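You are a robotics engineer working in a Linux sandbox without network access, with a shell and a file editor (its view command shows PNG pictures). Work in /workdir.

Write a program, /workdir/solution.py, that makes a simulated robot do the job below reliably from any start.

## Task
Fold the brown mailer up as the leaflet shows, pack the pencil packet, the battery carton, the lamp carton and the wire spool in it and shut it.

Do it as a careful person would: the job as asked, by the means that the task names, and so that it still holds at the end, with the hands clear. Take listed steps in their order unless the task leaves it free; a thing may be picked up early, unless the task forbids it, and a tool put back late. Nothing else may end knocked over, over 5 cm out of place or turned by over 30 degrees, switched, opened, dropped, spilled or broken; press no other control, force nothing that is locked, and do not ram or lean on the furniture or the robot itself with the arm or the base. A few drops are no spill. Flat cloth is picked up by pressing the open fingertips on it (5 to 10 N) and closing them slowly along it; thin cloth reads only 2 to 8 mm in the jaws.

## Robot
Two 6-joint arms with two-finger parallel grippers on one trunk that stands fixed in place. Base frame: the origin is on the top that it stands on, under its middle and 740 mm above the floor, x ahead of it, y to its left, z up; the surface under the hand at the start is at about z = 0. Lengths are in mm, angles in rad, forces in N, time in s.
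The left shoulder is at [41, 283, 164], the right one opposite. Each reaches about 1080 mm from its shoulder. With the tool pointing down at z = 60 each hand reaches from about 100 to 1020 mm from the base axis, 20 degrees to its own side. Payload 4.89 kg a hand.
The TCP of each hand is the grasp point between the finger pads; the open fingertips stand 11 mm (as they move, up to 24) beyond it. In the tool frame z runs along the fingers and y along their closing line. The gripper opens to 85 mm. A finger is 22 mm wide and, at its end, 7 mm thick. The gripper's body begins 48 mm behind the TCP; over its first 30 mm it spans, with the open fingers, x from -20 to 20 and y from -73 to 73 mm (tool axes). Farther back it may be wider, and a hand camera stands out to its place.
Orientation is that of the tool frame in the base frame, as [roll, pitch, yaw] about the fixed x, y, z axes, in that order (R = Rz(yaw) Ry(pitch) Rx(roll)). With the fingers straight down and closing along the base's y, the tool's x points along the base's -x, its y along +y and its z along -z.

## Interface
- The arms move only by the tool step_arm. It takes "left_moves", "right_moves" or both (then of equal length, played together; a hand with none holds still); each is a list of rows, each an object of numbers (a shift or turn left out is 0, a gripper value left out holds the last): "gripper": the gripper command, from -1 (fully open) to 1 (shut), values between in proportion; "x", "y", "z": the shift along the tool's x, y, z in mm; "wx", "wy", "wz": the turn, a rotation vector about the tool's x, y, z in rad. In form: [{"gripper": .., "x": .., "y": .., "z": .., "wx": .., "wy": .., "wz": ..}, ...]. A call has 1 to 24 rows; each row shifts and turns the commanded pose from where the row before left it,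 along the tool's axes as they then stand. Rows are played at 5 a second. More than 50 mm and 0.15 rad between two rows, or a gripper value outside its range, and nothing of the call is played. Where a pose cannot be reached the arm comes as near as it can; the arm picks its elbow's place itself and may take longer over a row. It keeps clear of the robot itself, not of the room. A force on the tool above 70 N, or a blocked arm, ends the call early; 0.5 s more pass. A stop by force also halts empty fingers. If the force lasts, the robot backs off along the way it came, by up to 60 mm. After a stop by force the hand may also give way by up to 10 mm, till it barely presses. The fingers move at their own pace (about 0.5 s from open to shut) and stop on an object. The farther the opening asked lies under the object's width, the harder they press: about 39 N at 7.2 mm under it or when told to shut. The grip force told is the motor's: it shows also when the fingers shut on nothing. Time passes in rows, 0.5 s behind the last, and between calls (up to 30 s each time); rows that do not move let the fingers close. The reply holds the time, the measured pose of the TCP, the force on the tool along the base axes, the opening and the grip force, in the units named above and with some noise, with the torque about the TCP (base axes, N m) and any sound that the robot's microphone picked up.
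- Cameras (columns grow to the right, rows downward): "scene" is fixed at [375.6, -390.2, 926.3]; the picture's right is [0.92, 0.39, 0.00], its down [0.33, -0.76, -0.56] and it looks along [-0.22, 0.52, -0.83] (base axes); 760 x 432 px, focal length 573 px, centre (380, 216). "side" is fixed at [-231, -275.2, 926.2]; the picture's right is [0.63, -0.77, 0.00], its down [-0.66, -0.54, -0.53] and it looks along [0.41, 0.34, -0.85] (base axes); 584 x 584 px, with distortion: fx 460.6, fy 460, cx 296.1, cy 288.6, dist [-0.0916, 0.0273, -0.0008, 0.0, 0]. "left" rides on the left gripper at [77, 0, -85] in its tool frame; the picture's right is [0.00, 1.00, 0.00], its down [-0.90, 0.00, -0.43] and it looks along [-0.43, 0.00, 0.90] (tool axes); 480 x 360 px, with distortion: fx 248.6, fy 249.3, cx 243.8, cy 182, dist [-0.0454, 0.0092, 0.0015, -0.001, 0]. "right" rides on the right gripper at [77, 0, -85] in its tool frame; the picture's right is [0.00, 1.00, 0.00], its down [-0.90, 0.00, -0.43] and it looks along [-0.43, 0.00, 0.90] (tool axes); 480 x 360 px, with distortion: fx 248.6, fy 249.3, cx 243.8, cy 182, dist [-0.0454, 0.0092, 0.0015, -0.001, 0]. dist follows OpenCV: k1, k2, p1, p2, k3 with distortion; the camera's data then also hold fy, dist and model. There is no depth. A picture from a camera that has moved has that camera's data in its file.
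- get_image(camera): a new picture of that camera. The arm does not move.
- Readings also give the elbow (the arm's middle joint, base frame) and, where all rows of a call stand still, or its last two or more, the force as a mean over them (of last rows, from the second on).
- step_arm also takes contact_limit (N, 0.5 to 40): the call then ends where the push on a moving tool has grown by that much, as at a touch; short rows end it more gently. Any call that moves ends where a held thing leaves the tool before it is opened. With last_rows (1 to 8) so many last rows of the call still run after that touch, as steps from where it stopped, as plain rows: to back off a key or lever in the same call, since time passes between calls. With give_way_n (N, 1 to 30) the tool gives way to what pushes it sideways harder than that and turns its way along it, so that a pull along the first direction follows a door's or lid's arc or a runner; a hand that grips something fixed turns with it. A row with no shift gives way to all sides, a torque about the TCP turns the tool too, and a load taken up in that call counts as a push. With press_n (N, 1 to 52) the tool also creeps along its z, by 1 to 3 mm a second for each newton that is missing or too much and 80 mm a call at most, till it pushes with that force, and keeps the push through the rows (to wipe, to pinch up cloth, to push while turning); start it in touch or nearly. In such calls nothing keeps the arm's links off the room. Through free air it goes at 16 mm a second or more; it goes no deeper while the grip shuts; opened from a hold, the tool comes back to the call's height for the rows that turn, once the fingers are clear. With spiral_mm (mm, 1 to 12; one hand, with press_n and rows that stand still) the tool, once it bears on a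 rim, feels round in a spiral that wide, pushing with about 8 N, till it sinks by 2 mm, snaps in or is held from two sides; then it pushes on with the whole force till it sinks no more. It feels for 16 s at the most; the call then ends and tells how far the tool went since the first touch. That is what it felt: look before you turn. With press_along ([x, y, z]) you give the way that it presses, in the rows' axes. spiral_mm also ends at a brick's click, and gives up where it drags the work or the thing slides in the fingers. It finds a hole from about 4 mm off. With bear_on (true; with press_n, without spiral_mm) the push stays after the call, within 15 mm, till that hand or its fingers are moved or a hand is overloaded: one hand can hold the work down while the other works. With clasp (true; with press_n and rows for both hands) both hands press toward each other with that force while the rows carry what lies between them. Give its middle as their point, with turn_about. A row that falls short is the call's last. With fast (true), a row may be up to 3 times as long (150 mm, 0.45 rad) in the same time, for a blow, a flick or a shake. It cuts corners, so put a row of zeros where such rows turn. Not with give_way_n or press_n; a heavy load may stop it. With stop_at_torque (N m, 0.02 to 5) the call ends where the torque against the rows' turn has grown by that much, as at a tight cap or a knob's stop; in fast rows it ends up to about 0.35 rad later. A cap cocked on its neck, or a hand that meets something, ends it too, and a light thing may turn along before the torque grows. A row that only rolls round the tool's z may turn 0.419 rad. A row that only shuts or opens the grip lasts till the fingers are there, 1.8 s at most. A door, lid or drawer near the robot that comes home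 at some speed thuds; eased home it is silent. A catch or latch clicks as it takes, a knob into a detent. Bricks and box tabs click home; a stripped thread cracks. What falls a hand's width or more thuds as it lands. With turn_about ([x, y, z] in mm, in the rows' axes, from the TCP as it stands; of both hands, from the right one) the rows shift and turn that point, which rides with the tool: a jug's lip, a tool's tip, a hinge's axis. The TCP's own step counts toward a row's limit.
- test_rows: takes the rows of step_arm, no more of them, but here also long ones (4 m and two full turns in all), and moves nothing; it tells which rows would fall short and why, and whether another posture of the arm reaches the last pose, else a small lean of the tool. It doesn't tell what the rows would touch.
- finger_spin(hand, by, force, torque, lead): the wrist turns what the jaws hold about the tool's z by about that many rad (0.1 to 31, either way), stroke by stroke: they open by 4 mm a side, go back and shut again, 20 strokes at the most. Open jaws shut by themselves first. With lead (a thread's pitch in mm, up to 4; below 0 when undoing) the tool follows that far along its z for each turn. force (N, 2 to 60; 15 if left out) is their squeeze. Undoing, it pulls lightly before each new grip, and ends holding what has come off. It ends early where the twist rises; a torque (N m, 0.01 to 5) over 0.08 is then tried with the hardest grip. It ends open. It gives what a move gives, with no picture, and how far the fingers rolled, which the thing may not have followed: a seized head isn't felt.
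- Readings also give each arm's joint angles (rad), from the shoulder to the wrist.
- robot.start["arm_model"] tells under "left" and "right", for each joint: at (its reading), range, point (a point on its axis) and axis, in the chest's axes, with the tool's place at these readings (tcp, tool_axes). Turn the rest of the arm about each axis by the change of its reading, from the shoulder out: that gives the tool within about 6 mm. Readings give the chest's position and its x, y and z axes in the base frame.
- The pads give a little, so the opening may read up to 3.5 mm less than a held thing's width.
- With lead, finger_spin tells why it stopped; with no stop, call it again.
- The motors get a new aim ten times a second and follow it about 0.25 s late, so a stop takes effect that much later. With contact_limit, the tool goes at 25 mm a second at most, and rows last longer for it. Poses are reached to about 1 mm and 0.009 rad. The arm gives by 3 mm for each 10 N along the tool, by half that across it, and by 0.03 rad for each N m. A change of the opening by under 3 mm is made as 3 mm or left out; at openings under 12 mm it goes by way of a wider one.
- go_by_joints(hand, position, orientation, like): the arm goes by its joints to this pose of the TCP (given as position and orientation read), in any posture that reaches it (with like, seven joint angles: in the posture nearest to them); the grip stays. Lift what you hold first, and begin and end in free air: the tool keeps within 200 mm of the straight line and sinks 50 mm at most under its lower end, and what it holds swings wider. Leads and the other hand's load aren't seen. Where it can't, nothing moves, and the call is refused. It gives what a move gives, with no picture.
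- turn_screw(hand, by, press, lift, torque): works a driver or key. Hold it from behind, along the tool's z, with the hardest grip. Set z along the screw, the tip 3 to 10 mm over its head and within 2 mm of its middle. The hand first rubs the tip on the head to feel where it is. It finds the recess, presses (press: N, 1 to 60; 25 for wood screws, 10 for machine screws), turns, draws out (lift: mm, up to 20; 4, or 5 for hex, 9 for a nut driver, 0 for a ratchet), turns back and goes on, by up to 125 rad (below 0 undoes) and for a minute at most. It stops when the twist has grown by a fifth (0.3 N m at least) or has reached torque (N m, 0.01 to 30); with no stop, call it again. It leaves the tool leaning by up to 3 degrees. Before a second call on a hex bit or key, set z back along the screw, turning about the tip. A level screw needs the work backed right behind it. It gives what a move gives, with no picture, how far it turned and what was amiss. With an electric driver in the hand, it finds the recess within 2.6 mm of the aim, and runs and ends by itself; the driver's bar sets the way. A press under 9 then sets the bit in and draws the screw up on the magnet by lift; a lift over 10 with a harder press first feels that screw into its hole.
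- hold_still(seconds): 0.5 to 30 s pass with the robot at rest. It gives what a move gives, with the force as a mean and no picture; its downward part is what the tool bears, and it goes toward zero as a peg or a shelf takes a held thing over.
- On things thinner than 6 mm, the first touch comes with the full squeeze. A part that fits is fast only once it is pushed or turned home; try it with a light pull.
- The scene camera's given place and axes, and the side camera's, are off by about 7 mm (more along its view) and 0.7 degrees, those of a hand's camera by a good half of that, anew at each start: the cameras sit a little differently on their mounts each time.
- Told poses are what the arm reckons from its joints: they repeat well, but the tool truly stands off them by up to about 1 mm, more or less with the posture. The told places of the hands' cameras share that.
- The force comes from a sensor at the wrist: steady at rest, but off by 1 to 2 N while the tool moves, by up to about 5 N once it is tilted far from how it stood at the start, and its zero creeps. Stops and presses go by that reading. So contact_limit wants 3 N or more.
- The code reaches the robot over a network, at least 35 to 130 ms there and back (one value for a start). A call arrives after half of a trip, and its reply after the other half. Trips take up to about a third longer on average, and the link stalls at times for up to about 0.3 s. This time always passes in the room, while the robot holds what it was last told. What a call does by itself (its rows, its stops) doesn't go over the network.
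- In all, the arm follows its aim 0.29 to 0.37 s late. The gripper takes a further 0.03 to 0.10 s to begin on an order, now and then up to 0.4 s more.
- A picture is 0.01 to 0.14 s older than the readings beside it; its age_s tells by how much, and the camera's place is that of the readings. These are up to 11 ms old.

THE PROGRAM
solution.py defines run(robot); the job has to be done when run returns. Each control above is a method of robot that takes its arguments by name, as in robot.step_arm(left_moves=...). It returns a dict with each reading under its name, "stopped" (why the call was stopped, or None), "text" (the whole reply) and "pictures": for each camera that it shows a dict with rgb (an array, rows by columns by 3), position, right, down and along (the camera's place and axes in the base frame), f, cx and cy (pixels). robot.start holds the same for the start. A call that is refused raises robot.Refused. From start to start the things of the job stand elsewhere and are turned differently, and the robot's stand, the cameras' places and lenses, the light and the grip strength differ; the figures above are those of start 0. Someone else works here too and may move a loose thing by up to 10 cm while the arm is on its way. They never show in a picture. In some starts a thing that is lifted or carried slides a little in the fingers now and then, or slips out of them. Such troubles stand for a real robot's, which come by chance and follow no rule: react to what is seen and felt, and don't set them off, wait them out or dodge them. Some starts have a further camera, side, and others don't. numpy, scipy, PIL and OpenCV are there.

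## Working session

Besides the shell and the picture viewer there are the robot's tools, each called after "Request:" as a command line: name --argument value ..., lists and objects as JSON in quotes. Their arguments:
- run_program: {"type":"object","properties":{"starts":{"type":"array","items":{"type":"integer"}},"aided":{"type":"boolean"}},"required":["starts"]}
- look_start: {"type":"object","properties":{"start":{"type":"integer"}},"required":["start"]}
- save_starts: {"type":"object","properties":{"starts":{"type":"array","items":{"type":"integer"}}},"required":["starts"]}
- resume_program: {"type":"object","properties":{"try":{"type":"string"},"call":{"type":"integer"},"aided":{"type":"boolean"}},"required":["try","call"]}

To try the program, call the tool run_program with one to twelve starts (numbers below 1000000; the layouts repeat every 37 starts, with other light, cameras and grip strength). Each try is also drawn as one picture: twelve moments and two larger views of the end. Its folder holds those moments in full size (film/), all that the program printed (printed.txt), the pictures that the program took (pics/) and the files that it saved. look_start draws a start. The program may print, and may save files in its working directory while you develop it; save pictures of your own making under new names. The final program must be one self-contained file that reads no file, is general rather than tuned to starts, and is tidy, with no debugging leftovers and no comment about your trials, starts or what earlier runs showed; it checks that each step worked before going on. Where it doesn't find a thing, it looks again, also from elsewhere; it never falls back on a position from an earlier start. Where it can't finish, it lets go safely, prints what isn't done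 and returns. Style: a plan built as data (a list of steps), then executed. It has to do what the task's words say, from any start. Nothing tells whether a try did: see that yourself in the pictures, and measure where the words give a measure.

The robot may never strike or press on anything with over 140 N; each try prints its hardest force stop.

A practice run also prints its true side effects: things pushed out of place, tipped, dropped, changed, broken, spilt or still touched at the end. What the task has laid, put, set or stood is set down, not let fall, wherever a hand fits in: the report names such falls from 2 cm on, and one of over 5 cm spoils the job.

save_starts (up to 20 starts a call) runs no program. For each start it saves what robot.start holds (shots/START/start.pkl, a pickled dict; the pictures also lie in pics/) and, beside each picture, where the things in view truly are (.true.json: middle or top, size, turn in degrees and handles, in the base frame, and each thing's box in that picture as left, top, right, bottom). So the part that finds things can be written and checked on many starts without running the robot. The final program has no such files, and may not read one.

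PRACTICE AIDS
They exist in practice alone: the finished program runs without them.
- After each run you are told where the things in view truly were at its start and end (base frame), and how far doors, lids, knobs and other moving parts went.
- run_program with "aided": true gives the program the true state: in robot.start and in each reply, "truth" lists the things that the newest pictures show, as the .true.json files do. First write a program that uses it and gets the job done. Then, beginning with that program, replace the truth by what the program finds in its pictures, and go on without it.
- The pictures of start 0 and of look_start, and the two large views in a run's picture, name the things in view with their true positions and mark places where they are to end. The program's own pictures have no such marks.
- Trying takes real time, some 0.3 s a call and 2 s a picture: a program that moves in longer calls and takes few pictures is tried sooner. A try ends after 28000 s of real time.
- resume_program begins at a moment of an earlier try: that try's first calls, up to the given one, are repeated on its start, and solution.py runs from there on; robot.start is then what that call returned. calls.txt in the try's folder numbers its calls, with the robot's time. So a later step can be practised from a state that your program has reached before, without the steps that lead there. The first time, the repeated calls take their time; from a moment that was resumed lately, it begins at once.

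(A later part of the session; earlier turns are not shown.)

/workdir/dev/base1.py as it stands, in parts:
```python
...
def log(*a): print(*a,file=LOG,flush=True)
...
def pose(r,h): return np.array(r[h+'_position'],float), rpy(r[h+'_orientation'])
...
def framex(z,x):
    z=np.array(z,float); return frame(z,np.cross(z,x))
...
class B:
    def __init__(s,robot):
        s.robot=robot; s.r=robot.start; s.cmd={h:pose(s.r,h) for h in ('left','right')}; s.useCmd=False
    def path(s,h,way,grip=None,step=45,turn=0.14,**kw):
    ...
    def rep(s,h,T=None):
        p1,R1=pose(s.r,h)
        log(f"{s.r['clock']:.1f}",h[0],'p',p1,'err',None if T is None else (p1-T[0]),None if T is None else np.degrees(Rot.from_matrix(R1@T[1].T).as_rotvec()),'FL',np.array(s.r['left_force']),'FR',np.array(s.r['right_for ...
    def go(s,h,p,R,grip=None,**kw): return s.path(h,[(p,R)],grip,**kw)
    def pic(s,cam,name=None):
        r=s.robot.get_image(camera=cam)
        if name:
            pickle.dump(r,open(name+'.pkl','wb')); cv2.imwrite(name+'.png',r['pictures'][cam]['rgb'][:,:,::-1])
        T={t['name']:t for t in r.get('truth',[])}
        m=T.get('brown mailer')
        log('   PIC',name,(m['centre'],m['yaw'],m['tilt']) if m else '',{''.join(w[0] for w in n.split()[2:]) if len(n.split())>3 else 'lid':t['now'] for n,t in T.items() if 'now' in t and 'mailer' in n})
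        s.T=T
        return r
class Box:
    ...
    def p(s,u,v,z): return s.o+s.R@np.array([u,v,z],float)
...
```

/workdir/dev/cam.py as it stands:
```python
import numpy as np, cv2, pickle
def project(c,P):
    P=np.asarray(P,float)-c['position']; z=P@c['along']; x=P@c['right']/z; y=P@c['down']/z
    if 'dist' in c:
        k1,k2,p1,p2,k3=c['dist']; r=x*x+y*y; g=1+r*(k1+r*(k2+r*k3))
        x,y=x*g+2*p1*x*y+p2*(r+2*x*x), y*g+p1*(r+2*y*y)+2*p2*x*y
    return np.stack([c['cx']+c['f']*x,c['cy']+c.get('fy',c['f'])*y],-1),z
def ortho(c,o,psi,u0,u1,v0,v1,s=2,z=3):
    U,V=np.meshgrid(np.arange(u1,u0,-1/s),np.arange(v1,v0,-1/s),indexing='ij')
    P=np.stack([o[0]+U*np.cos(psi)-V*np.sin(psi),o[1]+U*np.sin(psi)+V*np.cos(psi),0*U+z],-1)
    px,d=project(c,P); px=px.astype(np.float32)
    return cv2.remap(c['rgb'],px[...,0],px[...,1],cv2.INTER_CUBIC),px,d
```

```bash
cd /workdir; cat $(ls -d runs/* | tail -1)/log.txt | grep -v -E '^(chest|left_|right_|clock)' | sed -E "s/'(llw|tf|bw|rbe|lbe|rwt|row|riw)': -?0\.[0-9],? ?//g"
```

```text
54.1 r p [324.9  40.1  44.1] err [ 0.5  4.4 -0.9] [0.9 0.1 0. ] FL [ 0.3  9.2 17.9] FR [ 1.6 -5.1  0.2] w 0.0  
   PIC None ([160.0, 216.0, 2.0], -99.0, 0) {'lid': 0.0, 'rlw': 19.8, }
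   PIC None ([160.0, 216.0, 2.0], -99.0, 0) {'lid': 0.0, 'rlw': 19.8, }
59.0 l p [339.7 209.   52.1] err [-2.  -2.6 -6.6] [-0.2  0.4  0. ] FL [-0.5  1.  -0.5] FR [ 0.6 -0.6  0.3] w 0.0  
60.2 l p [348.5 265.7  44.7] err [-1.7 -2.5 -6.8] [-0.6  0.4 -0.1] FL [-0.9  1.   0.1] FR [ 0.7 -0.1  0.1] w 0.0  
62.4 l p [348.2 265.5  29.2] err [-2.  -2.7  7.7] [-0.5  0.5 -0. ] FL [-0.3  1.1  2. ] FR [ 0.2 -0.5  0.3] w 0.0 stopped in row 8 (left hand): the force on the tool changed by as much as was asked; the commanded pose now lies on the row's line, as far along as the tool got 
64.2 l p [348.4 265.   28.7] err None None FL [-3.4  7.6 17.3] FR [ 0.7 -0.3  0.2] w 0.0  
65.4 r p [324.2  37.7  26.4] err [0.5 5.9 1.4] [ 1.4 -0.   0.1] FL [-4.3  8.4 18. ] FR [-0.6 -0.7  8.3] w 0.0  
66.5 r p [324.7  39.   26.7] err [-1.5 -8.6  1.7] [ 1.4 -0.   0.1] FL [-3.9  7.3 17.4] FR [0.3 2.1 4.6] w 0.0 stopped in row 3 (right hand): the force on the tool changed by as much as was asked; the commanded pose now lies on the row's line, as far along as the tool got 
   PIC None ([160.0, 216.0, 2.0], -99.0, 0) {'rlw': -0.0, 'lid': 0.0, 'low': 0.0, }
v0 -138.71965628005879
68.8 r p [325.9  49.7  50.2] err [-0.8 -0.9 -2.7] [-0.4  0.2  0.1] FL [-3.6  7.4 17.5] FR [ 0.6  0.4 -0.1] w 0.0  
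   PIC None ([160.0, 216.0, 2.0], -99.0, 0) {'rlw': 4.6, 'lid': 0.0, 'low': 0.0, }
70.1 r p [325.7  48.9  31.6] err [-0.9 -1.4 -2.4] [-0.4  0.2  0.1] FL [-3.4  7.3 17.5] FR [-0.2 -0.2  0.3] w 0.0  
   PIC None ([160.0, 216.0, 2.0], -99.0, 0) {'rlw': 4.5, 'lid': 0.0, 'low': 0.0, }
71.2 r p [326.3  51.1  31.3] err [-0.6 -1.2 -2.7] [-0.4  0.2  0.1] FL [-3.4  7.1 17.6] FR [ 0.3 -0.7 -0.1] w 0.0  
72.3 r p [326.4  51.1  31.3] err None None FL [-3.4  7.2 17.7] FR [ 0.1 -0.3  0.3] w 0.0  
   PIC f45 ([160.0, 216.0, 2.0], -99.0, 0) {'rlw': 4.4, 'lid': 0.0, 'low': 0.0, }
73.8 r p [322.5  27.1  31.5] err [-0.6 -0.7 -2.5] [-0.3  0.1  0.1] FL [-4.7  8.  20.4] FR [ 0.6  0.6 -0.4] w 0.0  
   PIC None ([160.0, 216.0, 2.0], -99.0, 0) {'rlw': 4.5, 'lid': 0.0, 'low': 0.0, }
75.6 r p [328.   61.7  31.6] err [-0.6 -1.2 -2.4] [-0.4  0.2  0.1] FL [-4.5  7.5 20.9] FR [ 0.7 -0.1  0.1] w 0.0  
76.7 r p [328.1  61.5  31.6] err None None FL [-3.3  6.3 18.3] FR [1.1 0.4 0. ] w 0.0  
   PIC f60 ([160.0, 216.0, 2.0], -99.0, 0) {'rlw': 4.5, 'lid': 0.0, 'low': 0.0, }
78.2 r p [322.3  26.7  31.8] err [-0.8 -1.1 -2.2] [-0.3  0.1  0.1] FL [-2.9  5.  21. ] FR [ 0.5 -0.3  0.1] w 0.0  
   PIC None ([160.0, 216.0, 2.0], -99.0, 0) {'rlw': 4.5, 'lid': 0.0, 'low': 0.0, }
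80.7 r p [331.9  88.2  30.9] err [-0.6 -0.4 -3.1] [-0.4  0.2  0.1] FL [-2.7  4.7 20.8] FR [0.3 0.2 0.1] w 0.0  
81.8 r p [331.9  87.8  30.9] err None None FL [-3.   4.7 20.9] FR [ 0.4  0.1 -0.1] w 0.0  
   PIC f90 ([160.0, 216.0, 2.0], -99.0, 0) {'rlw': 4.5, 'lid': 0.0, 'low': 0.0, 'lwt': -0.0}
83.7 r p [322.6  26.8  30.9] err [-0.5 -1.  -3.1] [-0.3  0.1  0.1] FL [-3.   5.  21.1] FR [0.5 0.5 0.1] w 0.0  
   PIC None ([160.0, 216.0, 2.0], -99.0, 0) {'rlw': 4.5, 'lid': 0.0, 'low': 0.0, }
   PIC None ([160.0, 216.0, 2.0], -99.0, 0) {'rlw': 4.5, 'lid': 0.0, 'low': 0.0, }
95.8 r p [325.2  47.1  61.3] err [-1.  -0.5 -2.7] [-0.4  0.2  0.1] FL [-2.4  4.3 20.7] FR [-0.2 -0.1 -0.1] w 0.0  
98.2 r p [333.8  97.7  61.8] err [-0.3 -1.2 -2.7] [-0.4  0.2  0.1] FL [-2.4  4.2 20.6] FR [ 0.3  0.2 -0.3] w 0.0  
99.3 r p [333.9  97.8  61.8] err None None FL [-2.4  4.3 20.8] FR [ 0.1  0.  -0.1] w 0.0  
   PIC f105 ([160.0, 216.0, 2.0], -99.0, 0) {'rlw': 4.5, 'lid': 0.0, 'low': 0.0, 'lwt': -0.0, }
101.8 r p [322.7  26.9  62. ] err [-0.4 -0.9 -2. ] [-0.3  0.1  0.1] FL [-2.5  4.2 20.8] FR [ 0.4  0.4 -0.2] w 0.0  
   PIC None ([160.0, 216.0, 2.0], -99.0, 0) {'rlw': 4.5, 'lid': 0.0, 'low': 0.0, 'lwt': -0.0}
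103.1 r p [325.3  47.1  61.6] err [-0.9 -0.5 -2.4] [-0.4  0.2  0.1] FL [-2.3  3.8 20.9] FR [ 0.7 -0.7 -0.3] w 0.0  
105.9 r p [334.9 107.9  58.3] err [-0.7 -0.7 -2.6] [-0.4  0.2  0.1] FL [-3.   4.6 20.7] FR [ 0.1 -0.1 -0.2] w 0.0  
107.0 r p [334.8 107.8  58.4] err None None FL [-2.8  4.6 20.8] FR [ 0.2  0.2 -0.2] w 0.0  
   PIC f120 ([160.0, 216.0, 2.0], -99.0, 0) {'rlw': 4.5, 'lid': 0.0, 'low': 0.0, 'lwt': -0.0, }
109.9 r p [323.   27.   61.8] err [-0.1 -0.8 -2.2] [-0.3  0.1  0.1] FL [-2.7  4.7 20.6] FR [0.5 0.2 0.1] w 0.0  
   PIC None ([160.0, 216.0, 2.0], -99.0, 0) {'rlw': 4.5, 'lid': 0.0, 'low': 0.0, 'lwt': -0.0}
111.2 r p [324.9  46.6  61.9] err [-1.3 -1.  -2.1] [-0.4  0.2  0.1] FL [-2.5  4.2 20.8] FR [0.8 0.3 0.2] w 0.0  
114.3 r p [336.4 115.9  52.5] err [-0.5 -1.1 -2.3] [-0.4  0.2  0.1] FL [-2.6  4.3 20.8] FR [ 0.7 -0.1 -0.3] w 0.0  
115.5 r p [336.4 115.8  52.7] err None None FL [-2.6  4.3 20.8] FR [ 0.3  0.1 -0.2] w 0.0  
   PIC f135 ([160.0, 216.0, 2.0], -99.0, 0) {'rlw': 4.5, 'lid': 0.0, 'low': 0.0, 'lwt': -0.0, }
118.7 r p [322.8  27.1  62.5] err [-0.3 -0.7 -1.5] [-0.3  0.1  0.1] FL [-2.4  4.  20.7] FR [ 0.3  0.4 -0.6] w 0.0  
   PIC None ([160.0, 216.0, 2.0], -99.0, 0) {'rlw': 4.5, 'lid': 0.0, 'low': 0.0, 'lwt': -0.0}
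120.0 r p [325.5  46.3  62.5] err [-0.7 -1.3 -1.5] [-0.4  0.2  0.1] FL [-2.4  4.  20.7] FR [0.2 0.3 0.2] w 0.0  
123.6 r p [337.1 122.8  44.9] err [-0.9 -0.8 -1.9] [-0.4  0.2  0.1] FL [-2.3  3.7 20.9] FR [ 0.1  0.1 -0.2] w 0.0  
124.7 r p [337.1 122.7  44.8] err None None FL [-2.2  3.8 20.8] FR [ 0.4 -0.2 -0.3] w 0.0  
   PIC f150 ([160.0, 216.0, 2.0], -99.0, 0) {'rlw': 4.5, 'lid': 0.0, 'low': 0.0, 'lwt': -0.0, }
128.4 r p [322.5  26.8  62.1] err [-0.6 -1.  -1.9] [-0.3  0.2  0.1] FL [-2.3  3.8 20.8] FR [ 0.6  0.5 -0.3] w 0.0  
   PIC None ([160.0, 216.0, 2.0], -99.0, 0) {'rlw': 4.6, 'lid': 0.0, 'low': 0.0, 'lwt': -0.0}
   PIC None ([160.0, 216.0, 2.0], -99.0, 0) {'rlw': 4.6, 'lid': 0.0, 'low': 0.0, 'lwt': -0.0}
   PIC None ([160.0, 216.0, 2.0], -99.0, 0) {'rlw': 4.6, 'lid': 0.0, 'low': 0.0, 'lwt': -0.0}
```

```bash
cd /workdir; python3 - <<'E'
s=open('dev/base1.py').read()
s=s.replace("s.r['stopped'] or ''","(s.r['stopped'] or '')[:60]")
s=s.replace("if 'now' in t and 'mailer' in n}","if 'now' in t and 'mailer' in n and abs(t['now'])>0.5}")
s=s.replace("s.useCmd=False","s.useCmd=True")
open('dev/base1.py','w').write(s)
E
cat > dev/L <<'E'
#!/bin/bash
cat $(ls -d /workdir/runs/* | tail -1)/log.txt
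E
chmod +x dev/L
cat dev/base1.py > solution.py; cat >> solution.py <<'E'
def run(robot):
    b=B(robot); X=Box(158,210,-8.8)
    b.path('left',[([540,160,340],D),([330,200,340],D)],grip=1)
    b.go('right',[330,-200,330],D,grip=1)
    RR=X.R@framex([0,0,-1],[0,-1,0])
    def tip(v,z): return X.p(190,v-11,z+24)   # inner lower edge of the fingertip
    def arc(a,r): a=np.radians(a); return tip(-87-r*np.cos(a)-1.5*np.sin(a),1.5+r*np.sin(a)-1.5*np.cos(a))
    RL=X.R@framex([0,-0.5,-1],[0,1,0])
    b.go('left',X.p(180,70,30)-RL[:,2]*24,RL)
    b.go('left',X.p(180,70,0)-RL[:,2]*24,RL,contact_limit=4,step=3)
    b.r=robot.step_arm(left_moves=[{}]*5,press_n=25,bear_on=True); b.rep('left')
    b.go('right',tip(-148,30),RR)
    b.go('right',tip(-148,1),RR)
    b.go('right',tip(-130,1),RR,contact_limit=4,step=2);b.pic('right')
    p0,_=pose(b.r,'right'); v0=(X.R.T@(p0-X.o))[1]+11; log('v0',v0)
    r=-87-v0-3
    b.path('right',[(tip(-87-r*np.cos(a),1+r*np.sin(a)),RR) for a in np.radians([0,5,10,15,20,25,30,35,40])]); b.pic('right')
    b.path('right',[(tip(-87-r*np.cos(.7)-3,25),RR),(tip(-87-r*np.cos(.7)-3,10),RR)]); b.pic('right')
    for a in (45,60,90):
        b.go('right',tip(-87-52*np.cos(np.radians(a))-1.5,10),RR,step=8); b.pic('right',f'f{a}')
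        b.go('right',tip(-150,10),RR,step=15); b.pic('right')
    b.r=robot.hold_still(seconds=10); b.pic('right')
    for a in (105,120,135,150):
        b.path('right',[(tip(-130,10),RR),(tip(-90,10),RR),(tip(-90,40),RR)]+[(arc(x,40),RR) for x in np.arange(90,a+1,7.5)],step=12); b.r=robot.hold_still(seconds=0.5); b.rep('right'); b.pic('right',f'f{a}')
        b.path('right',[(arc(x,40),RR) for x in np.arange(a,89,-7.5)]+[(tip(-150,40),RR)],step=15); b.pic('right')
    b.r=robot.hold_still(seconds=10); b.pic('right')
    b.r=robot.hold_still(seconds=30); b.pic('right')
E
```

```text
(no output)
```

Request:
run_program --starts '[2]' --aided true

```text
start 2: the program ran to its end; ended at 118 s after 51 calls; force stops 0; side effects: kit box lid is still touched; picture: runs/006_start2/film.png
truly, at the start (base frame, mm): brown mailer middle [158.0, 210.0, 2.0], turned -99.0 degrees; pencil packet middle [211.0, -168.0, 13.0], turned -87.0 degrees; brown mailer inside top [162.0, 209.0, 3.0], turned -99.0 degrees; battery carton middle [149.0, -156.0, 14.0], turned -95.0 degrees; lamp carton middle [86.0, -178.0, 13.0], turned -84.0 degrees; wire spool middle [21.0, -159.0, 14.0], turned -90.0 degrees; mailer leaflet middle [551.0, 135.0, 133.0], turned -109.0 degrees; brown mailer tuck flap middle [420.0, 169.0, 2.0], turned to -0.0 degrees (shut 90.0, open 0.0); brown mailer lid middle [335.0, 182.0, 2.0], turned to -0.0 degrees (shut 90.0, open 0.0); brown mailer left lid wing middle [353.0, 291.0, 2.0], turned to 0.0 degrees (shut 90.0, open 0.0); brown mailer right lid wing middle [319.0, 73.0, 2.0], turned to 0.0 degrees (shut 90.0, open 0.0); calculator middle [620.0, -475.0, 10.0], turned -102.0 degrees; brown mailer back wall middle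 [248.0, 196.0, 2.0], turned to -0.0 degrees (shut 90.0, open 0.0); brown mailer left back ear middle [265.0, 316.0, 2.0], turned to 0.0 degrees (shut 90.0, open 0.0); brown mailer right back ear middle [227.0, 76.0, 2.0], turned to 0.0 degrees (shut 90.0, open 0.0); orange t-shirt middle [359.0, -441.0, 39.0], its own corners (two of the hem, then the upper outer ends) [[419.0, -417.0, 5.0], [368.0, -464.0, 5.0], [251.0, -430.0, 5.0], [334.0, -402.0, 5.0]], the middle of its top edge [343.0, -419.0, 80.0], 17% lying open
truly, at the end (base frame, mm): brown mailer middle [164.0, 250.0, 2.0], turned -98.0 degrees; pencil packet middle [211.0, -168.0, 13.0], turned -87.0 degrees; brown mailer inside top [168.0, 250.0, 3.0], turned -98.0 degrees; battery carton middle [149.0, -156.0, 14.0], turned -95.0 degrees; lamp carton middle [86.0, -178.0, 13.0], turned -84.0 degrees; wire spool middle [21.0, -159.0, 14.0], turned -90.0 degrees; brown mailer lid middle [342.0, 226.0, 1.0], turned to 0.0 degrees (shut 90.0, open 0.0); brown mailer left lid wing middle [358.0, 335.0, 2.0], turned to 0.6 degrees (shut 90.0, open 0.0); brown mailer tuck flap middle [427.0, 214.0, 2.0], turned to 0.3 degrees (shut 90.0, open 0.0); brown mailer back wall middle [254.0, 238.0, 2.0], turned to -0.0 degrees (shut 90.0, open 0.0); brown mailer right lid wing middle [328.0, 117.0, 8.0], turned to 15.4 degrees (shut 90.0, open 0.0); brown mailer left back ear middle [269.0, 358.0, 2.0], turned to 0.3 degrees (shut 90.0, open 0.0); brown mailer right back ear middle [236.0, 118.0, 2.0], turned to 0.4 degrees (shut 90.0, open 0.0); brown mailer right inner wall middle [137.0, 53.0, 2.0], turned to -0.0 degrees (shut 90.0, open 0.0); brown mailer right wall top middle [142.0, 87.0, 2.0], turned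 to -0.0 degrees (shut 90.0, open 0.0); brown mailer left outer wall middle [182.0, 379.0, 2.0], turned to 0.0 degrees (shut 90.0, open 0.0)
truly, parts that move: brown mailer tuck flap turns from 90 (shut) to 0 (open) degrees: -0 at the start, -0 to 0.3 on the way, 0.3 at the end; brown mailer lid turns from 90 (shut) to 0 (open) degrees: -0 at the start, -0 to -0 on the way, 0 at the end; brown mailer left lid wing turns from 90 (shut) to 0 (open) degrees: 0 at the start, 0 to 0.6 on the way, 0.6 at the end; brown mailer right lid wing turns from 90 (shut) to 0 (open) degrees: 0 at the start, 0 to 39.5 on the way, 15.4 at the end; brown mailer back wall turns from 90 (shut) to 0 (open) degrees: -0 at the start, -0.1 to -0 on the way, -0 at the end; brown mailer left back ear turns from 90 (shut) to 0 (open) degrees: 0 at the start, 0 to 0.3 on the way, 0.3 at the end; brown mailer right back ear turns from 90 (shut) to 0 (open) degrees: 0 at the start, 0 to 0.5 on the way, 0.4 at the end; brown mailer left outer wall turns from 90 (shut) to 0 (open) degrees: -0 at the start, -0 to -0 on the way, 0 at the end
```

```bash
cd /workdir; dev/L | cut -c1-150
```

```text
2.2 l p [329.7 200.3 339.5] err [-0.3  0.3 -0.5] [-0.1 -0.4  0. ] FL [ 0.3  0.1 -0.1] FR [ 0.  -0.2 -0.1] w 0.0  
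4.6 r p [ 329.2 -200.1  329.9] err [-0.8 -0.1 -0.1] [ 0.  -0.2 -0. ] FL [ 0.4  0.2 -0.3] FR [0.2 0.2 0. ] w 0.0  
8.0 l p [348.5 261.9  51. ] err [ 0.3 -0.3 -0.5] [-0.1  0.2 -0.1] FL [-0.8  0.6  0.8] FR [ 0.4 -0.4  0.3] w 0.0  
10.5 l p [348.7 262.2  29.4] err [ 0.5 -0.   7.9] [-0.1  0.2  0. ] FL [-1.2  0.6  2.2] FR [ 0.6 -0.2 -0.3] w 0.0 stopped in row 10 (left hand): the fo
12.3 l p [349.  260.8  28.5] err None None FL [-4.7  7.5 24.6] FR [ 0.6 -0.2 -0.1] w 0.0  
15.3 r p [321.2  23.5  54.1] err [-0.2 -0.3  0.1] [-0.3 -0.2 -0.1] FL [-4.9  7.7 24.4] FR [0.3 0.1 0.4] w 0.0  
16.3 r p [320.9  23.3  25.8] err [-0.5 -0.5  0.8] [-0.  -0.2 -0.1] FL [-4.8  8.1 24.4] FR [0.3 0.1 0.2] w 0.0  
18.1 r p [321.6  29.6  25.9] err [ -2.6 -12.    0.9] [-0.1 -0.2 -0.1] FL [-4.9  7.9 24.6] FR [-0.3 -1.3 -0.3] w 0.0 stopped in row 6 (right hand): the
   PIC None ([158.0, 209.0, 2.0], -99.0, 0) {}
v0 -142.24791719688952
20.8 r p [324.4  42.2  59.3] err [-0.2 -2.3  0.7] [-0.1  0.1 -0.1] FL [-4.6  8.  24.3] FR [ -2.3 -10.1   5.9] w 0.0  
   PIC None ([159.0, 209.0, 2.0], -99.0, 0) {'rlw': 39.5}
22.0 r p [324.5  35.2  33.2] err [ 0.3 -6.4 -0.8] [-1.   0.1 -0.2] FL [-0.2 10.9 21.8] FR [ -1.8 -21.4   3.8] w 0.0  
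   PIC None ([160.0, 213.0, 2.0], -99.0, 0) {'rlw': 8.6}
23.1 r p [325.3  40.1  33.2] err [ 0.4 -6.2 -0.8] [-1.   0.1 -0.2] FL [-0.2 10.5 21.3] FR [ -2.  -21.2   3.5] w 0.0  
   PIC f45 ([161.0, 217.0, 2.0], -99.0, 0) {'rlw': 8.3}
24.4 r p [322.   21.6  33.2] err [ 0.9 -0.2 -0.8] [ 0.4  0.  -0.1] FL [-0.1  9.6 21.8] FR [0.3 0.3 0.1] w 0.0  
   PIC None ([160.0, 217.0, 2.0], -99.0, 0) {'rlw': 11.7}
26.3 r p [326.6  50.8  32.5] err [ 0.  -6.1 -1.5] [-1.   0.2 -0.1] FL [ 0.  11.  22.1] FR [ -2.3 -21.1   3.9] w 0.0  
   PIC f60 ([162.0, 227.0, 2.0], -99.0, 0) {'rlw': 10.3}
27.8 r p [321.7  22.   33.5] err [ 0.6  0.2 -0.5] [ 0.4  0.  -0.1] FL [ 0.5  9.8 22.1] FR [ 0.6  0.5 -0.1] w 0.0  
   PIC None ([162.0, 227.0, 2.0], -99.0, 0) {'rlw': 12.0}
30.3 r p [330.9  76.6  33.3] err [ 0.4 -6.  -0.7] [-0.8  0.1 -0.1] FL [ 0.2 10.5 20.1] FR [ -1.6 -20.    4.1] w 0.0  
   PIC f90 ([165.0, 252.0, 2.0], -98.0, 0) {'rlw': 11.9}
32.1 r p [321.7  22.1  33.4] err [ 0.6  0.3 -0.6] [ 0.4  0.  -0.1] FL [-0.5 10.  22.1] FR [ 0.6  0.4 -0.3] w 0.0  
   PIC None ([164.0, 251.0, 2.0], -98.0, 0) {'rlw': 12.7}
   PIC None ([164.0, 251.0, 2.0], -98.0, 0) {'rlw': 12.7}
46.1 r p [332.4  92.7  64.1] err [ 0.3 -0.2 -0.4] [ 0.4  0.  -0.1] FL [-0.5  9.1 22.1] FR [0.3 0.  0.2] w 0.0  
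47.2 r p [332.5  92.7  64. ] err None None FL [-0.6  8.9 22.2] FR [ 0.3 -0.2 -0.2] w 0.0  
   PIC f105 ([164.0, 251.0, 2.0], -98.0, 0) {'rlw': 15.5}
49.7 r p [321.9  21.8  63.1] err [ 0.8 -0.  -0.9] [ 0.4  0.  -0.1] FL [-0.5  8.9 22. ] FR [ 0.4 -0.1  0. ] w 0.0  
   PIC None ([164.0, 251.0, 2.0], -98.0, 0) {'rlw': 15.5}
53.8 r p [334.1 102.1  60.6] err [ 0.5 -0.5 -0.3] [ 0.3  0.  -0.1] FL [-0.3  8.3 22.2] FR [ 0.5 -0.1 -0.4] w 0.0  
54.9 r p [334.1 102.   60.6] err None None FL [-0.5  8.4 22.3] FR [ 0.3 -0.3 -0.4] w 0.0  
   PIC f120 ([164.0, 251.0, 2.0], -98.0, 0) {'rlw': 15.5}
57.8 r p [321.8  22.1  62.9] err [ 0.7  0.3 -1.1] [ 0.4  0.  -0.1] FL [-0.5  8.  22.5] FR [ 0.7  0.1 -0.2] w 0.0  
   PIC None ([164.0, 251.0, 2.0], -98.0, 0) {'rlw': 15.5}
62.2 r p [335.5 111.5  54.3] err [ 0.6  0.5 -0.5] [ 0.3  0.  -0.1] FL [-0.4  7.7 22.5] FR [ 0.8 -0.3 -0.2] w 0.0  
63.3 r p [335.4 111.4  54.2] err None None FL [-0.5  7.8 22.3] FR [ 0.7 -0.4 -0.2] w 0.0  
   PIC f135 ([164.0, 251.0, 2.0], -98.0, 0) {'rlw': 15.4}
66.6 r p [321.8  21.5  63.7] err [ 0.7 -0.3 -0.3] [ 0.4 -0.  -0.1] FL [-0.6  7.8 22.5] FR [ 0.2 -0.5 -0.8] w 0.0  
   PIC None ([164.0, 251.0, 2.0], -98.0, 0) {'rlw': 15.4}
71.5 r p [336.4 118.   46.5] err [ 0.4  0.4 -0.3] [ 0.3  0.  -0.1] FL [-0.7  7.6 22.3] FR [1.  0.  0.2] w 0.0  
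72.6 r p [336.5 118.1  46.6] err None None FL [-0.4  7.5 22.3] FR [0.7 0.  0.2] w 0.0  
   PIC f150 ([164.0, 251.0, 2.0], -98.0, 0) {'rlw': 15.4}
76.3 r p [321.9  21.8  63.6] err [ 0.8 -0.  -0.4] [ 0.4  0.  -0.1] FL [-0.5  7.3 22.5] FR [0.4 0.3 0. ] w 0.0  
   PIC None ([164.0, 251.0, 2.0], -98.0, 0) {'rlw': 15.4}
   PIC None ([164.0, 251.0, 2.0], -98.0, 0) {'rlw': 15.4}
   PIC None ([164.0, 250.0, 2.0], -98.0, 0) {'llw': 0.6, 'rlw': 15.4}
```

```bash
cd /workdir; cat dev/base1.py > solution.py; cat >> solution.py <<'E'
def run(robot):
    b=B(robot); X=Box(158,210,-8.8)
    b.path('left',[([540,160,340],D),([330,200,340],D)],grip=1)
    b.go('right',[330,-200,330],D,grip=1)
    def tip(v,z,al=90):
        al=np.radians(al); zz=np.array([0,np.cos(al),-np.sin(al)]); R=framex(zz,[0,-1,-0.01])
        return X.p(*(np.array([190,v,z])-24*zz+11*R[:,0])),X.R@R
    def arc(a,r,al): a=np.radians(a); return tip(-87-r*np.cos(a)-1.5*np.sin(a),1.5+r*np.sin(a)-1.5*np.cos(a),al)
    RL=X.R@framex([0,-0.5,-1],[0,1,0])
    b.go('left',X.p(180,70,30)-RL[:,2]*24,RL)
    b.go('left',X.p(180,70,0)-RL[:,2]*24,RL,contact_limit=4,step=3)
    b.r=robot.step_arm(left_moves=[{}]*5,press_n=25,bear_on=True); b.rep('left')
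    b.go('right',*tip(-148,30))
    b.go('right',*tip(-148,0.5))
    b.go('right',*tip(-130,0.5),contact_limit=4,step=2)
    p0,_=pose(b.r,'right'); v0=(X.R.T@(p0-X.o))[1]+11; log('v0',v0)
    r=-87-v0-3
    b.path('right',[tip(-87-r*np.cos(a),1+r*np.sin(a)) for a in np.radians(np.arange(0,56,5))]); b.pic('right')
    b.path('right',[tip(-130,55),tip(-155,55),tip(-155,20,45)]); b.pic('right','a')
    for a in (60,75,90,105,120,135,150,165):
        W=[tip(-150,18,45),tip(-125,18,45)]+[arc(x,42,max(45,min(90,x-10))) for x in np.arange(30,a+1,7.5)]
        b.path('right',W,step=12); b.r=robot.hold_still(seconds=0.5); b.rep('right'); b.pic('right',f'f{a}')
        b.path('right',W[::-1],step=15); b.pic('right')
        if a in (90,120): b.r=robot.hold_still(seconds=20); b.pic('right')
    b.r=robot.hold_still(seconds=10); b.pic('right')
    b.r=robot.hold_still(seconds=30); b.pic('right')
E
```

```text
(no output)
```

Request:
run_program --starts '[2]' --aided true

```text
start 2: the program ran to its end; ended at 180 s after 60 calls; force stops 0; side effects: kit box lid is still touched; picture: runs/007_start2/film.png
truly, at the start (base frame, mm): brown mailer middle [158.0, 210.0, 2.0], turned -99.0 degrees; pencil packet middle [211.0, -168.0, 13.0], turned -87.0 degrees; brown mailer inside top [162.0, 209.0, 3.0], turned -99.0 degrees; battery carton middle [149.0, -156.0, 14.0], turned -95.0 degrees; lamp carton middle [86.0, -178.0, 13.0], turned -84.0 degrees; wire spool middle [21.0, -159.0, 14.0], turned -90.0 degrees; mailer leaflet middle [551.0, 135.0, 133.0], turned -109.0 degrees; brown mailer tuck flap middle [420.0, 169.0, 2.0], turned to -0.0 degrees (shut 90.0, open 0.0); brown mailer lid middle [335.0, 182.0, 2.0], turned to -0.0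 degrees (shut 90.0, open 0.0); brown mailer left lid wing middle [353.0, 291.0, 2.0], turned to 0.0 degrees (shut 90.0, open 0.0); brown mailer right lid wing middle [319.0, 73.0, 2.0], turned to 0.0 degrees (shut 90.0, open 0.0); calculator middle [620.0, -475.0, 10.0], turned -102.0 degrees; brown mailer back wall middle [248.0, 196.0, 2.0], turned to -0.0 degrees (shut 90.0, open 0.0); brown mailer left back ear middle [265.0, 316.0, 2.0], turned to 0.0 degrees (shut 90.0, open 0.0); brown mailer right back ear middle [227.0, 76.0, 2.0], turned to 0.0 degrees (shut 90.0, open 0.0); orange t-shirt middle [359.0, -441.0, 39.0], its own corners (two of the hem, then the upper outer ends) [[419.0, -417.0, 5.0], [368.0, -464.0, 5.0], [251.0, -430.0, 5.0], [334.0, -402.0, 5.0]], the middle of its top edge [343.0, -419.0, 80.0], 17% lying open
truly, at the end (base frame, mm): brown mailer middle [159.0, 208.0, 2.0], turned -99.0 degrees; pencil packet middle [211.0, -168.0, 13.0], turned -87.0 degrees; brown mailer inside top [163.0, 208.0, 3.0], turned -99.0 degrees; battery carton middle [149.0, -156.0, 14.0], turned -95.0 degrees; lamp carton middle [86.0, -178.0, 13.0], turned -84.0 degrees; wire spool middle [21.0, -159.0, 14.0], turned -90.0 degrees; brown mailer left lid wing middle [354.0, 289.0, 2.0], turned to 0.9 degrees (shut 90.0, open 0.0); brown mailer lid middle [336.0, 180.0, 1.0], turned to 0.1 degrees (shut 90.0, open 0.0); brown mailer right lid wing middle [324.0, 95.0, 25.0], turned to 94.2 degrees (shut 90.0, open 0.0); brown mailer left back ear middle [266.0, 314.0, 2.0], turned to 0.9 degrees (shut 90.0, open 0.0); brown mailer right back ear middle [228.0, 74.0, 2.0], turned to -0.0 degrees (shut 90.0, open 0.0); brown mailer tuck flap middle [421.0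, 166.0, 2.0], turned to 0.2 degrees (shut 90.0, open 0.0); brown mailer back wall middle [249.0, 194.0, 2.0], turned to -0.1 degrees (shut 90.0, open 0.0); brown mailer left outer wall middle [180.0, 337.0, 2.0], turned to 0.4 degrees (shut 90.0, open 0.0); brown mailer right wall top middle [133.0, 45.0, 2.0], turned to -0.0 degrees (shut 90.0, open 0.0); brown mailer right inner wall middle [128.0, 12.0, 2.0], turned to -0.0 degrees (shut 90.0, open 0.0)
truly, parts that move: brown mailer tuck flap turns from 90 (shut) to 0 (open) degrees: -0 at the start, -0 to 0.2 on the way, 0.2 at the end; brown mailer lid turns from 90 (shut) to 0 (open) degrees: -0 at the start, -0 to 0.1 on the way, 0.1 at the end; brown mailer left lid wing turns from 90 (shut) to 0 (open) degrees: 0 at the start, 0 to 0.9 on the way, 0.9 at the end; brown mailer right lid wing turns from 90 (shut) to 0 (open) degrees: 0 at the start, 0 to 165.8 on the way, 94.2 at the end; brown mailer back wall turns from 90 (shut) to 0 (open) degrees: -0 at the start, -0.1 to -0 on the way, -0.1 at the end; brown mailer left back ear turns from 90 (shut) to 0 (open) degrees: 0 at the start, 0 to 0.9 on the way, 0.9 at the end; brown mailer right back ear turns from 90 (shut) to 0 (open) degrees: 0 at the start, 0 to 0 on the way, -0 at the end; brown mailer left outer wall turns from 90 (shut) to 0 (open) degrees: -0 at the start, -0 to 0.7 on the way, 0.4 at the end
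```

```bash
cd /workdir; dev/L | sed -E 's/p \[[^]]*\] err (\[[^]]*\] \[[^]]*\]|None None) FL \[[^]]*\]//' | cut -c1-120
```

```text
2.2 l  FR [ 0.  -0.2 -0.1] w 0.0  
4.6 r  FR [0.2 0.2 0. ] w 0.0  
8.0 l  FR [ 0.7 -0.3 -0.3] w 0.0  
10.5 l  FR [ 0.5 -0.2 -0.3] w 0.0 stopped in row 10 (left hand): the force on the tool changed 
12.3 l  FR [ 0.6 -0.2 -0.1] w 0.0  
15.3 r  FR [ 0.5 -0.1  0.5] w 0.0  
16.3 r  FR [0.4 0.  0. ] w 0.0  
18.1 r  FR [ 0.  -1.5 -0.2] w 0.0 stopped in row 6 (right hand): the force on the tool changed 
v0 -142.17142427874748
21.3 r  FR [-1.4 -7.4  7. ] w 0.0  
   PIC None ([159.0, 209.0, 2.0], -99.0, 0) {'rlw': 55.4}
23.8 r  FR [ 1.2 -2.5  0.4] w 0.0  
   PIC a ([159.0, 209.0, 2.0], -99.0, 0) {'rlw': 24.2}
26.4 r  FR [ 0.5 -4.2 -2.5] w 0.0  
27.5 r  FR [ 0.7 -4.1 -2.2] w 0.0  
   PIC f60 ([159.0, 209.0, 3.0], -99.0, 1) {'llw': 0.7, 'rlw': 58.9, 'lbe': 0.7, 'low': 0.6}
30.0 r  FR [ 1.3 -2.8 -0.8] w 0.0  
   PIC None ([159.0, 209.0, 2.0], -99.0, 0) {'llw': 0.7, 'rlw': 29.5, 'lbe': 0.8}
33.1 r  FR [ 1.1 -3.4 -2.2] w 0.0  
34.2 r  FR [ 0.6 -3.5 -1.8] w 0.0  
   PIC f75 ([159.0, 209.0, 2.0], -99.0, 0) {'llw': 0.8, 'rlw': 75.0, 'lbe': 0.9, 'low': 0.7}
37.1 r  FR [ 1.1 -2.5 -0.5] w 0.0  
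   PIC None ([159.0, 209.0, 2.0], -99.0, 0) {'llw': 0.8, 'rlw': 38.4, 'lbe': 0.9, 'low': 0.7}
40.6 r  FR [-0.2 -2.2 -0.5] w 0.0  
41.7 r  FR [-0.8 -2.1  0.1] w 0.0  
   PIC f90 ([159.0, 209.0, 2.0], -99.0, 0) {'llw': 0.8, 'rlw': 92.1, 'lbe': 0.9, 'low': 0.6}
45.0 r  FR [ 1.1 -3.  -0.8] w 0.0  
   PIC None ([159.0, 209.0, 2.0], -99.0, 0) {'llw': 0.8, 'rlw': 48.1, 'lbe': 0.9, 'low': 0.6}
   PIC None ([159.0, 209.0, 2.0], -99.0, 0) {'llw': 0.8, 'rlw': 48.1, 'lbe': 0.9}
69.5 r  FR [ 0.1 -1.6 -0.1] w 0.0  
70.6 r  FR [ 0.  -0.9  0.5] w 0.0  
   PIC f105 ([159.0, 209.0, 2.0], -99.0, 0) {'llw': 0.8, 'rlw': 107.1, 'lbe': 0.9}
74.3 r  FR [ 1.3 -2.4 -0.5] w 0.0  
   PIC None ([159.0, 209.0, 2.0], -99.0, 0) {'llw': 0.8, 'rlw': 56.9, 'lbe': 0.9}
78.6 r  FR [ 0.2 -1.8  0.8] w 0.0  
79.7 r  FR [ 0.8 -1.   0.8] w 0.0  
   PIC f120 ([159.0, 209.0, 2.0], -99.0, 0) {'llw': 0.8, 'rlw': 122.4, 'lbe': 0.9}
83.8 r  FR [ 1.3 -2.1 -0.3] w 0.0  
   PIC None ([159.0, 209.0, 2.0], -99.0, 0) {'llw': 0.8, 'rlw': 66.2, 'lbe': 0.9}
   PIC None ([159.0, 209.0, 2.0], -99.0, 0) {'llw': 0.8, 'rlw': 66.1, 'lbe': 0.9}
109.1 r  FR [ 0.5 -0.7  0.7] w 0.0  
110.2 r  FR [ 0.5 -0.5  0.5] w 0.0  
   PIC f135 ([159.0, 209.0, 2.0], -99.0, 0) {'rlw': 137.2, 'llw': 0.8, 'lbe': 0.9}
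114.7 r  FR [ 1.5 -2.4 -0.2] w 0.0  
   PIC None ([159.0, 209.0, 2.0], -99.0, 0) {'llw': 0.8, 'rlw': 75.4, 'lbe': 0.9}
120.8 r  FR [0.5 0.6 1.2] w 0.0  
121.8 r  FR [0.  0.3 1.3] w 0.0  
   PIC f150 ([159.0, 208.0, 2.0], -99.0, 0) {'rlw': 151.5, 'llw': 0.8, 'lbe': 0.9}
126.9 r  FR [ 1.7 -2.8 -0.5] w 0.0  
   PIC None ([159.0, 208.0, 2.0], -99.0, 0) {'llw': 0.8, 'rlw': 86.2, 'lbe': 0.9}
132.4 r  FR [-0.3  0.2  1.1] w 0.0  
133.5 r  FR [-0.1  0.3  1.1] w 0.0  
   PIC f165 ([159.0, 208.0, 2.0], -99.0, 0) {'rlw': 165.8, 'llw': 0.9, 'lbe': 0.9}
138.8 r  FR [ 1.9 -2.6 -0.8] w 0.0  
   PIC None ([159.0, 208.0, 2.0], -99.0, 0) {'llw': 0.9, 'rlw': 94.2, 'lbe': 0.9}
   PIC None ([159.0, 208.0, 2.0], -99.0, 0) {'llw': 0.9, 'rlw': 94.2, 'lbe': 0.9}
   PIC None ([159.0, 208.0, 2.0], -99.0, 0) {'llw': 0.9, 'rlw': 94.2, 'lbe': 0.9}
```

```bash
cd /workdir; for g in osmesa egl; do MUJOCO_GL=$g python3 -c "
import mujoco
m=mujoco.MjModel.from_xml_string('<mujoco><worldbody><geom size=\"1\"/></worldbody></mujoco>')
r=mujoco.Renderer(m); print('ok $g')" 2>&1 | tail -1; done
python3 - <<'E'
import sys; sys.path.insert(0,'dev')
from cam import *
from scipy.spatial.transform import Rotation as Rot
d='runs/003_start2/'
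out=[]
for n,ax in (('g0',0),('g2',1),('g3',1),('g4',1)):
    r=pickle.load(open(d+n+'.pkl','rb')); c=r['pictures']['right']
    p=np.array(r['left_position']); R=Rot.from_euler('xyz',r['left_orientation']).as_matrix()
    A,Z=np.meshgrid(np.arange(-110 if ax==0 else -80,110 if ax==0 else 80,.5),np.arange(-200,35,.5))
    px,_=project(c,p+A[...,None]*R[:,ax]+Z[...,None]*R[:,2]); px=px.astype(np.float32)
    im=cv2.remap(c['rgb'],px[...,0],px[...,1],cv2.INTER_CUBIC)[:,:,::-1]
    im=(255*(im/255.)**0.55).astype(np.uint8).copy()
    for z in range(-200,35,20): y=int((z+200)*2); cv2.line(im,(0,y),(im.shape[1],y),(0,0,255),1) if z%40==0 else None; cv2.putText(im,str(z),(0,y),0,.35,(0,0,255))
    for a in range(-100,101,20):
        x=int((a-A[0,0])*2); cv2.line(im,(x,450),(x,470),(0,0,255),1); cv2.putText(im,str(a),(x-8,462),0,.35,(255,0,0))
    out.append(im)
M=np.hstack(out)
ims=[]
for s,cam in ((4,'side'),(15,'scene'),(1,'side')):
    c=pickle.load(open(f'shots/{s}/start.pkl','rb'))['pictures'][cam]
    im,_,_=ortho(c,(0,0),0,-200,500,-350,600,s=0.49,z=0); ims.append(im[:,:,::-1])
N=np.hstack(ims); N=cv2.resize(N,(M.shape[1],N.shape[0]))
cv2.imwrite('tmp/a.png',np.vstack([M,N]))
E
```

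```text
AttributeError: 'NoneType' object has no attribute 'glGetError'
AttributeError: 'NoneType' object has no attribute 'eglQueryString'Traceback (most recent call last):
  File "<stdin>", line 8, in <module>
KeyError: 'left_position'
```

View /workdir/tmp/a.png

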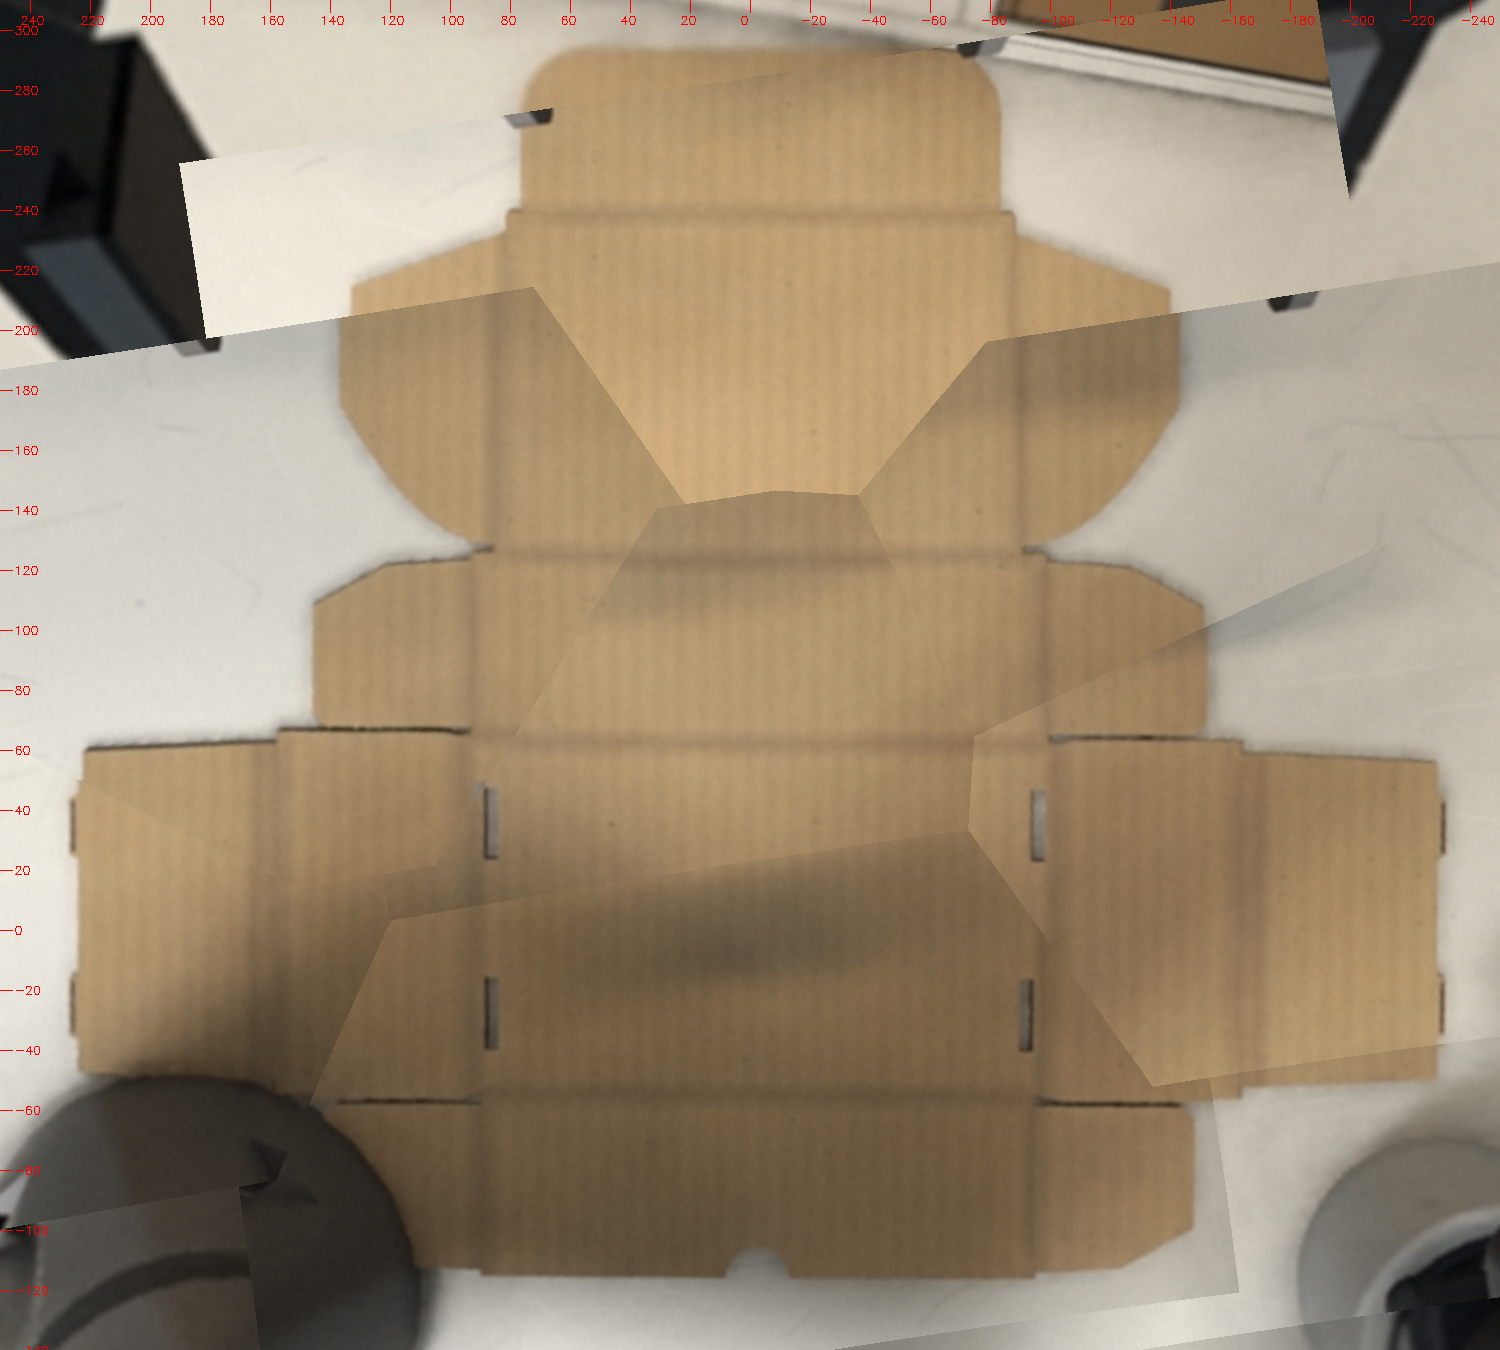

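```bash
cd /workdir; python3 - <<'E'
import sys; sys.path.insert(0,'dev')
from cam import *
from scipy.spatial.transform import Rotation as Rot
d='runs/003_start2/'
out=[]
D=np.diag([-1.,1,-1])
for n,ax in (('g0',0),('g2',1),('g3',1),('g4',1)):
    r=pickle.load(open(d+n+'.pkl','rb')); c=r['pictures']['right']
    p=np.array([350,100,250.]); R=Rot.from_rotvec([0,0,1.57*ax]).as_matrix()@D
    A,Z=np.meshgrid(np.arange(-110 if ax==0 else -80,110 if ax==0 else 80,.5),np.arange(-200,35,.5))
    px,_=project(c,p+A[...,None]*R[:,ax]+Z[...,None]*R[:,2]); px=px.astype(np.float32)
    im=cv2.remap(c['rgb'],px[...,0],px[...,1],cv2.INTER_CUBIC)[:,:,::-1]
    im=(255*(im/255.)**0.55).astype(np.uint8).copy()
    for z in range(-200,35,20): y=int((z+200)*2); cv2.line(im,(0,y),(im.shape[1],y),(0,0,255),1) if z%40==0 else None; cv2.putText(im,str(z),(0,y),0,.35,(0,0,255))
    for a in range(-100,101,20):
        x=int((a-A[0,0])*2); cv2.line(im,(x,450),(x,470),(0,0,255),1); cv2.putText(im,str(a),(x-8,462),0,.35,(255,0,0))
    out.append(im)
M=np.hstack(out)
print(r.keys())
ims=[]
for s,cam in ((4,'side'),(15,'scene'),(1,'side')):
    c=pickle.load(open(f'shots/{s}/start.pkl','rb'))['pictures'][cam]
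    im,_,_=ortho(c,(0,0),0,-200,500,-350,600,s=0.49,z=0); ims.append(im[:,:,::-1])
N=np.hstack(ims); N=cv2.resize(N,(M.shape[1],N.shape[0]))
cv2.imwrite('tmp/a2.png',np.vstack([M,N]))
E
```

```text
dict_keys(['stopped', 'text', 'taken', 'truth', 'pictures'])
```

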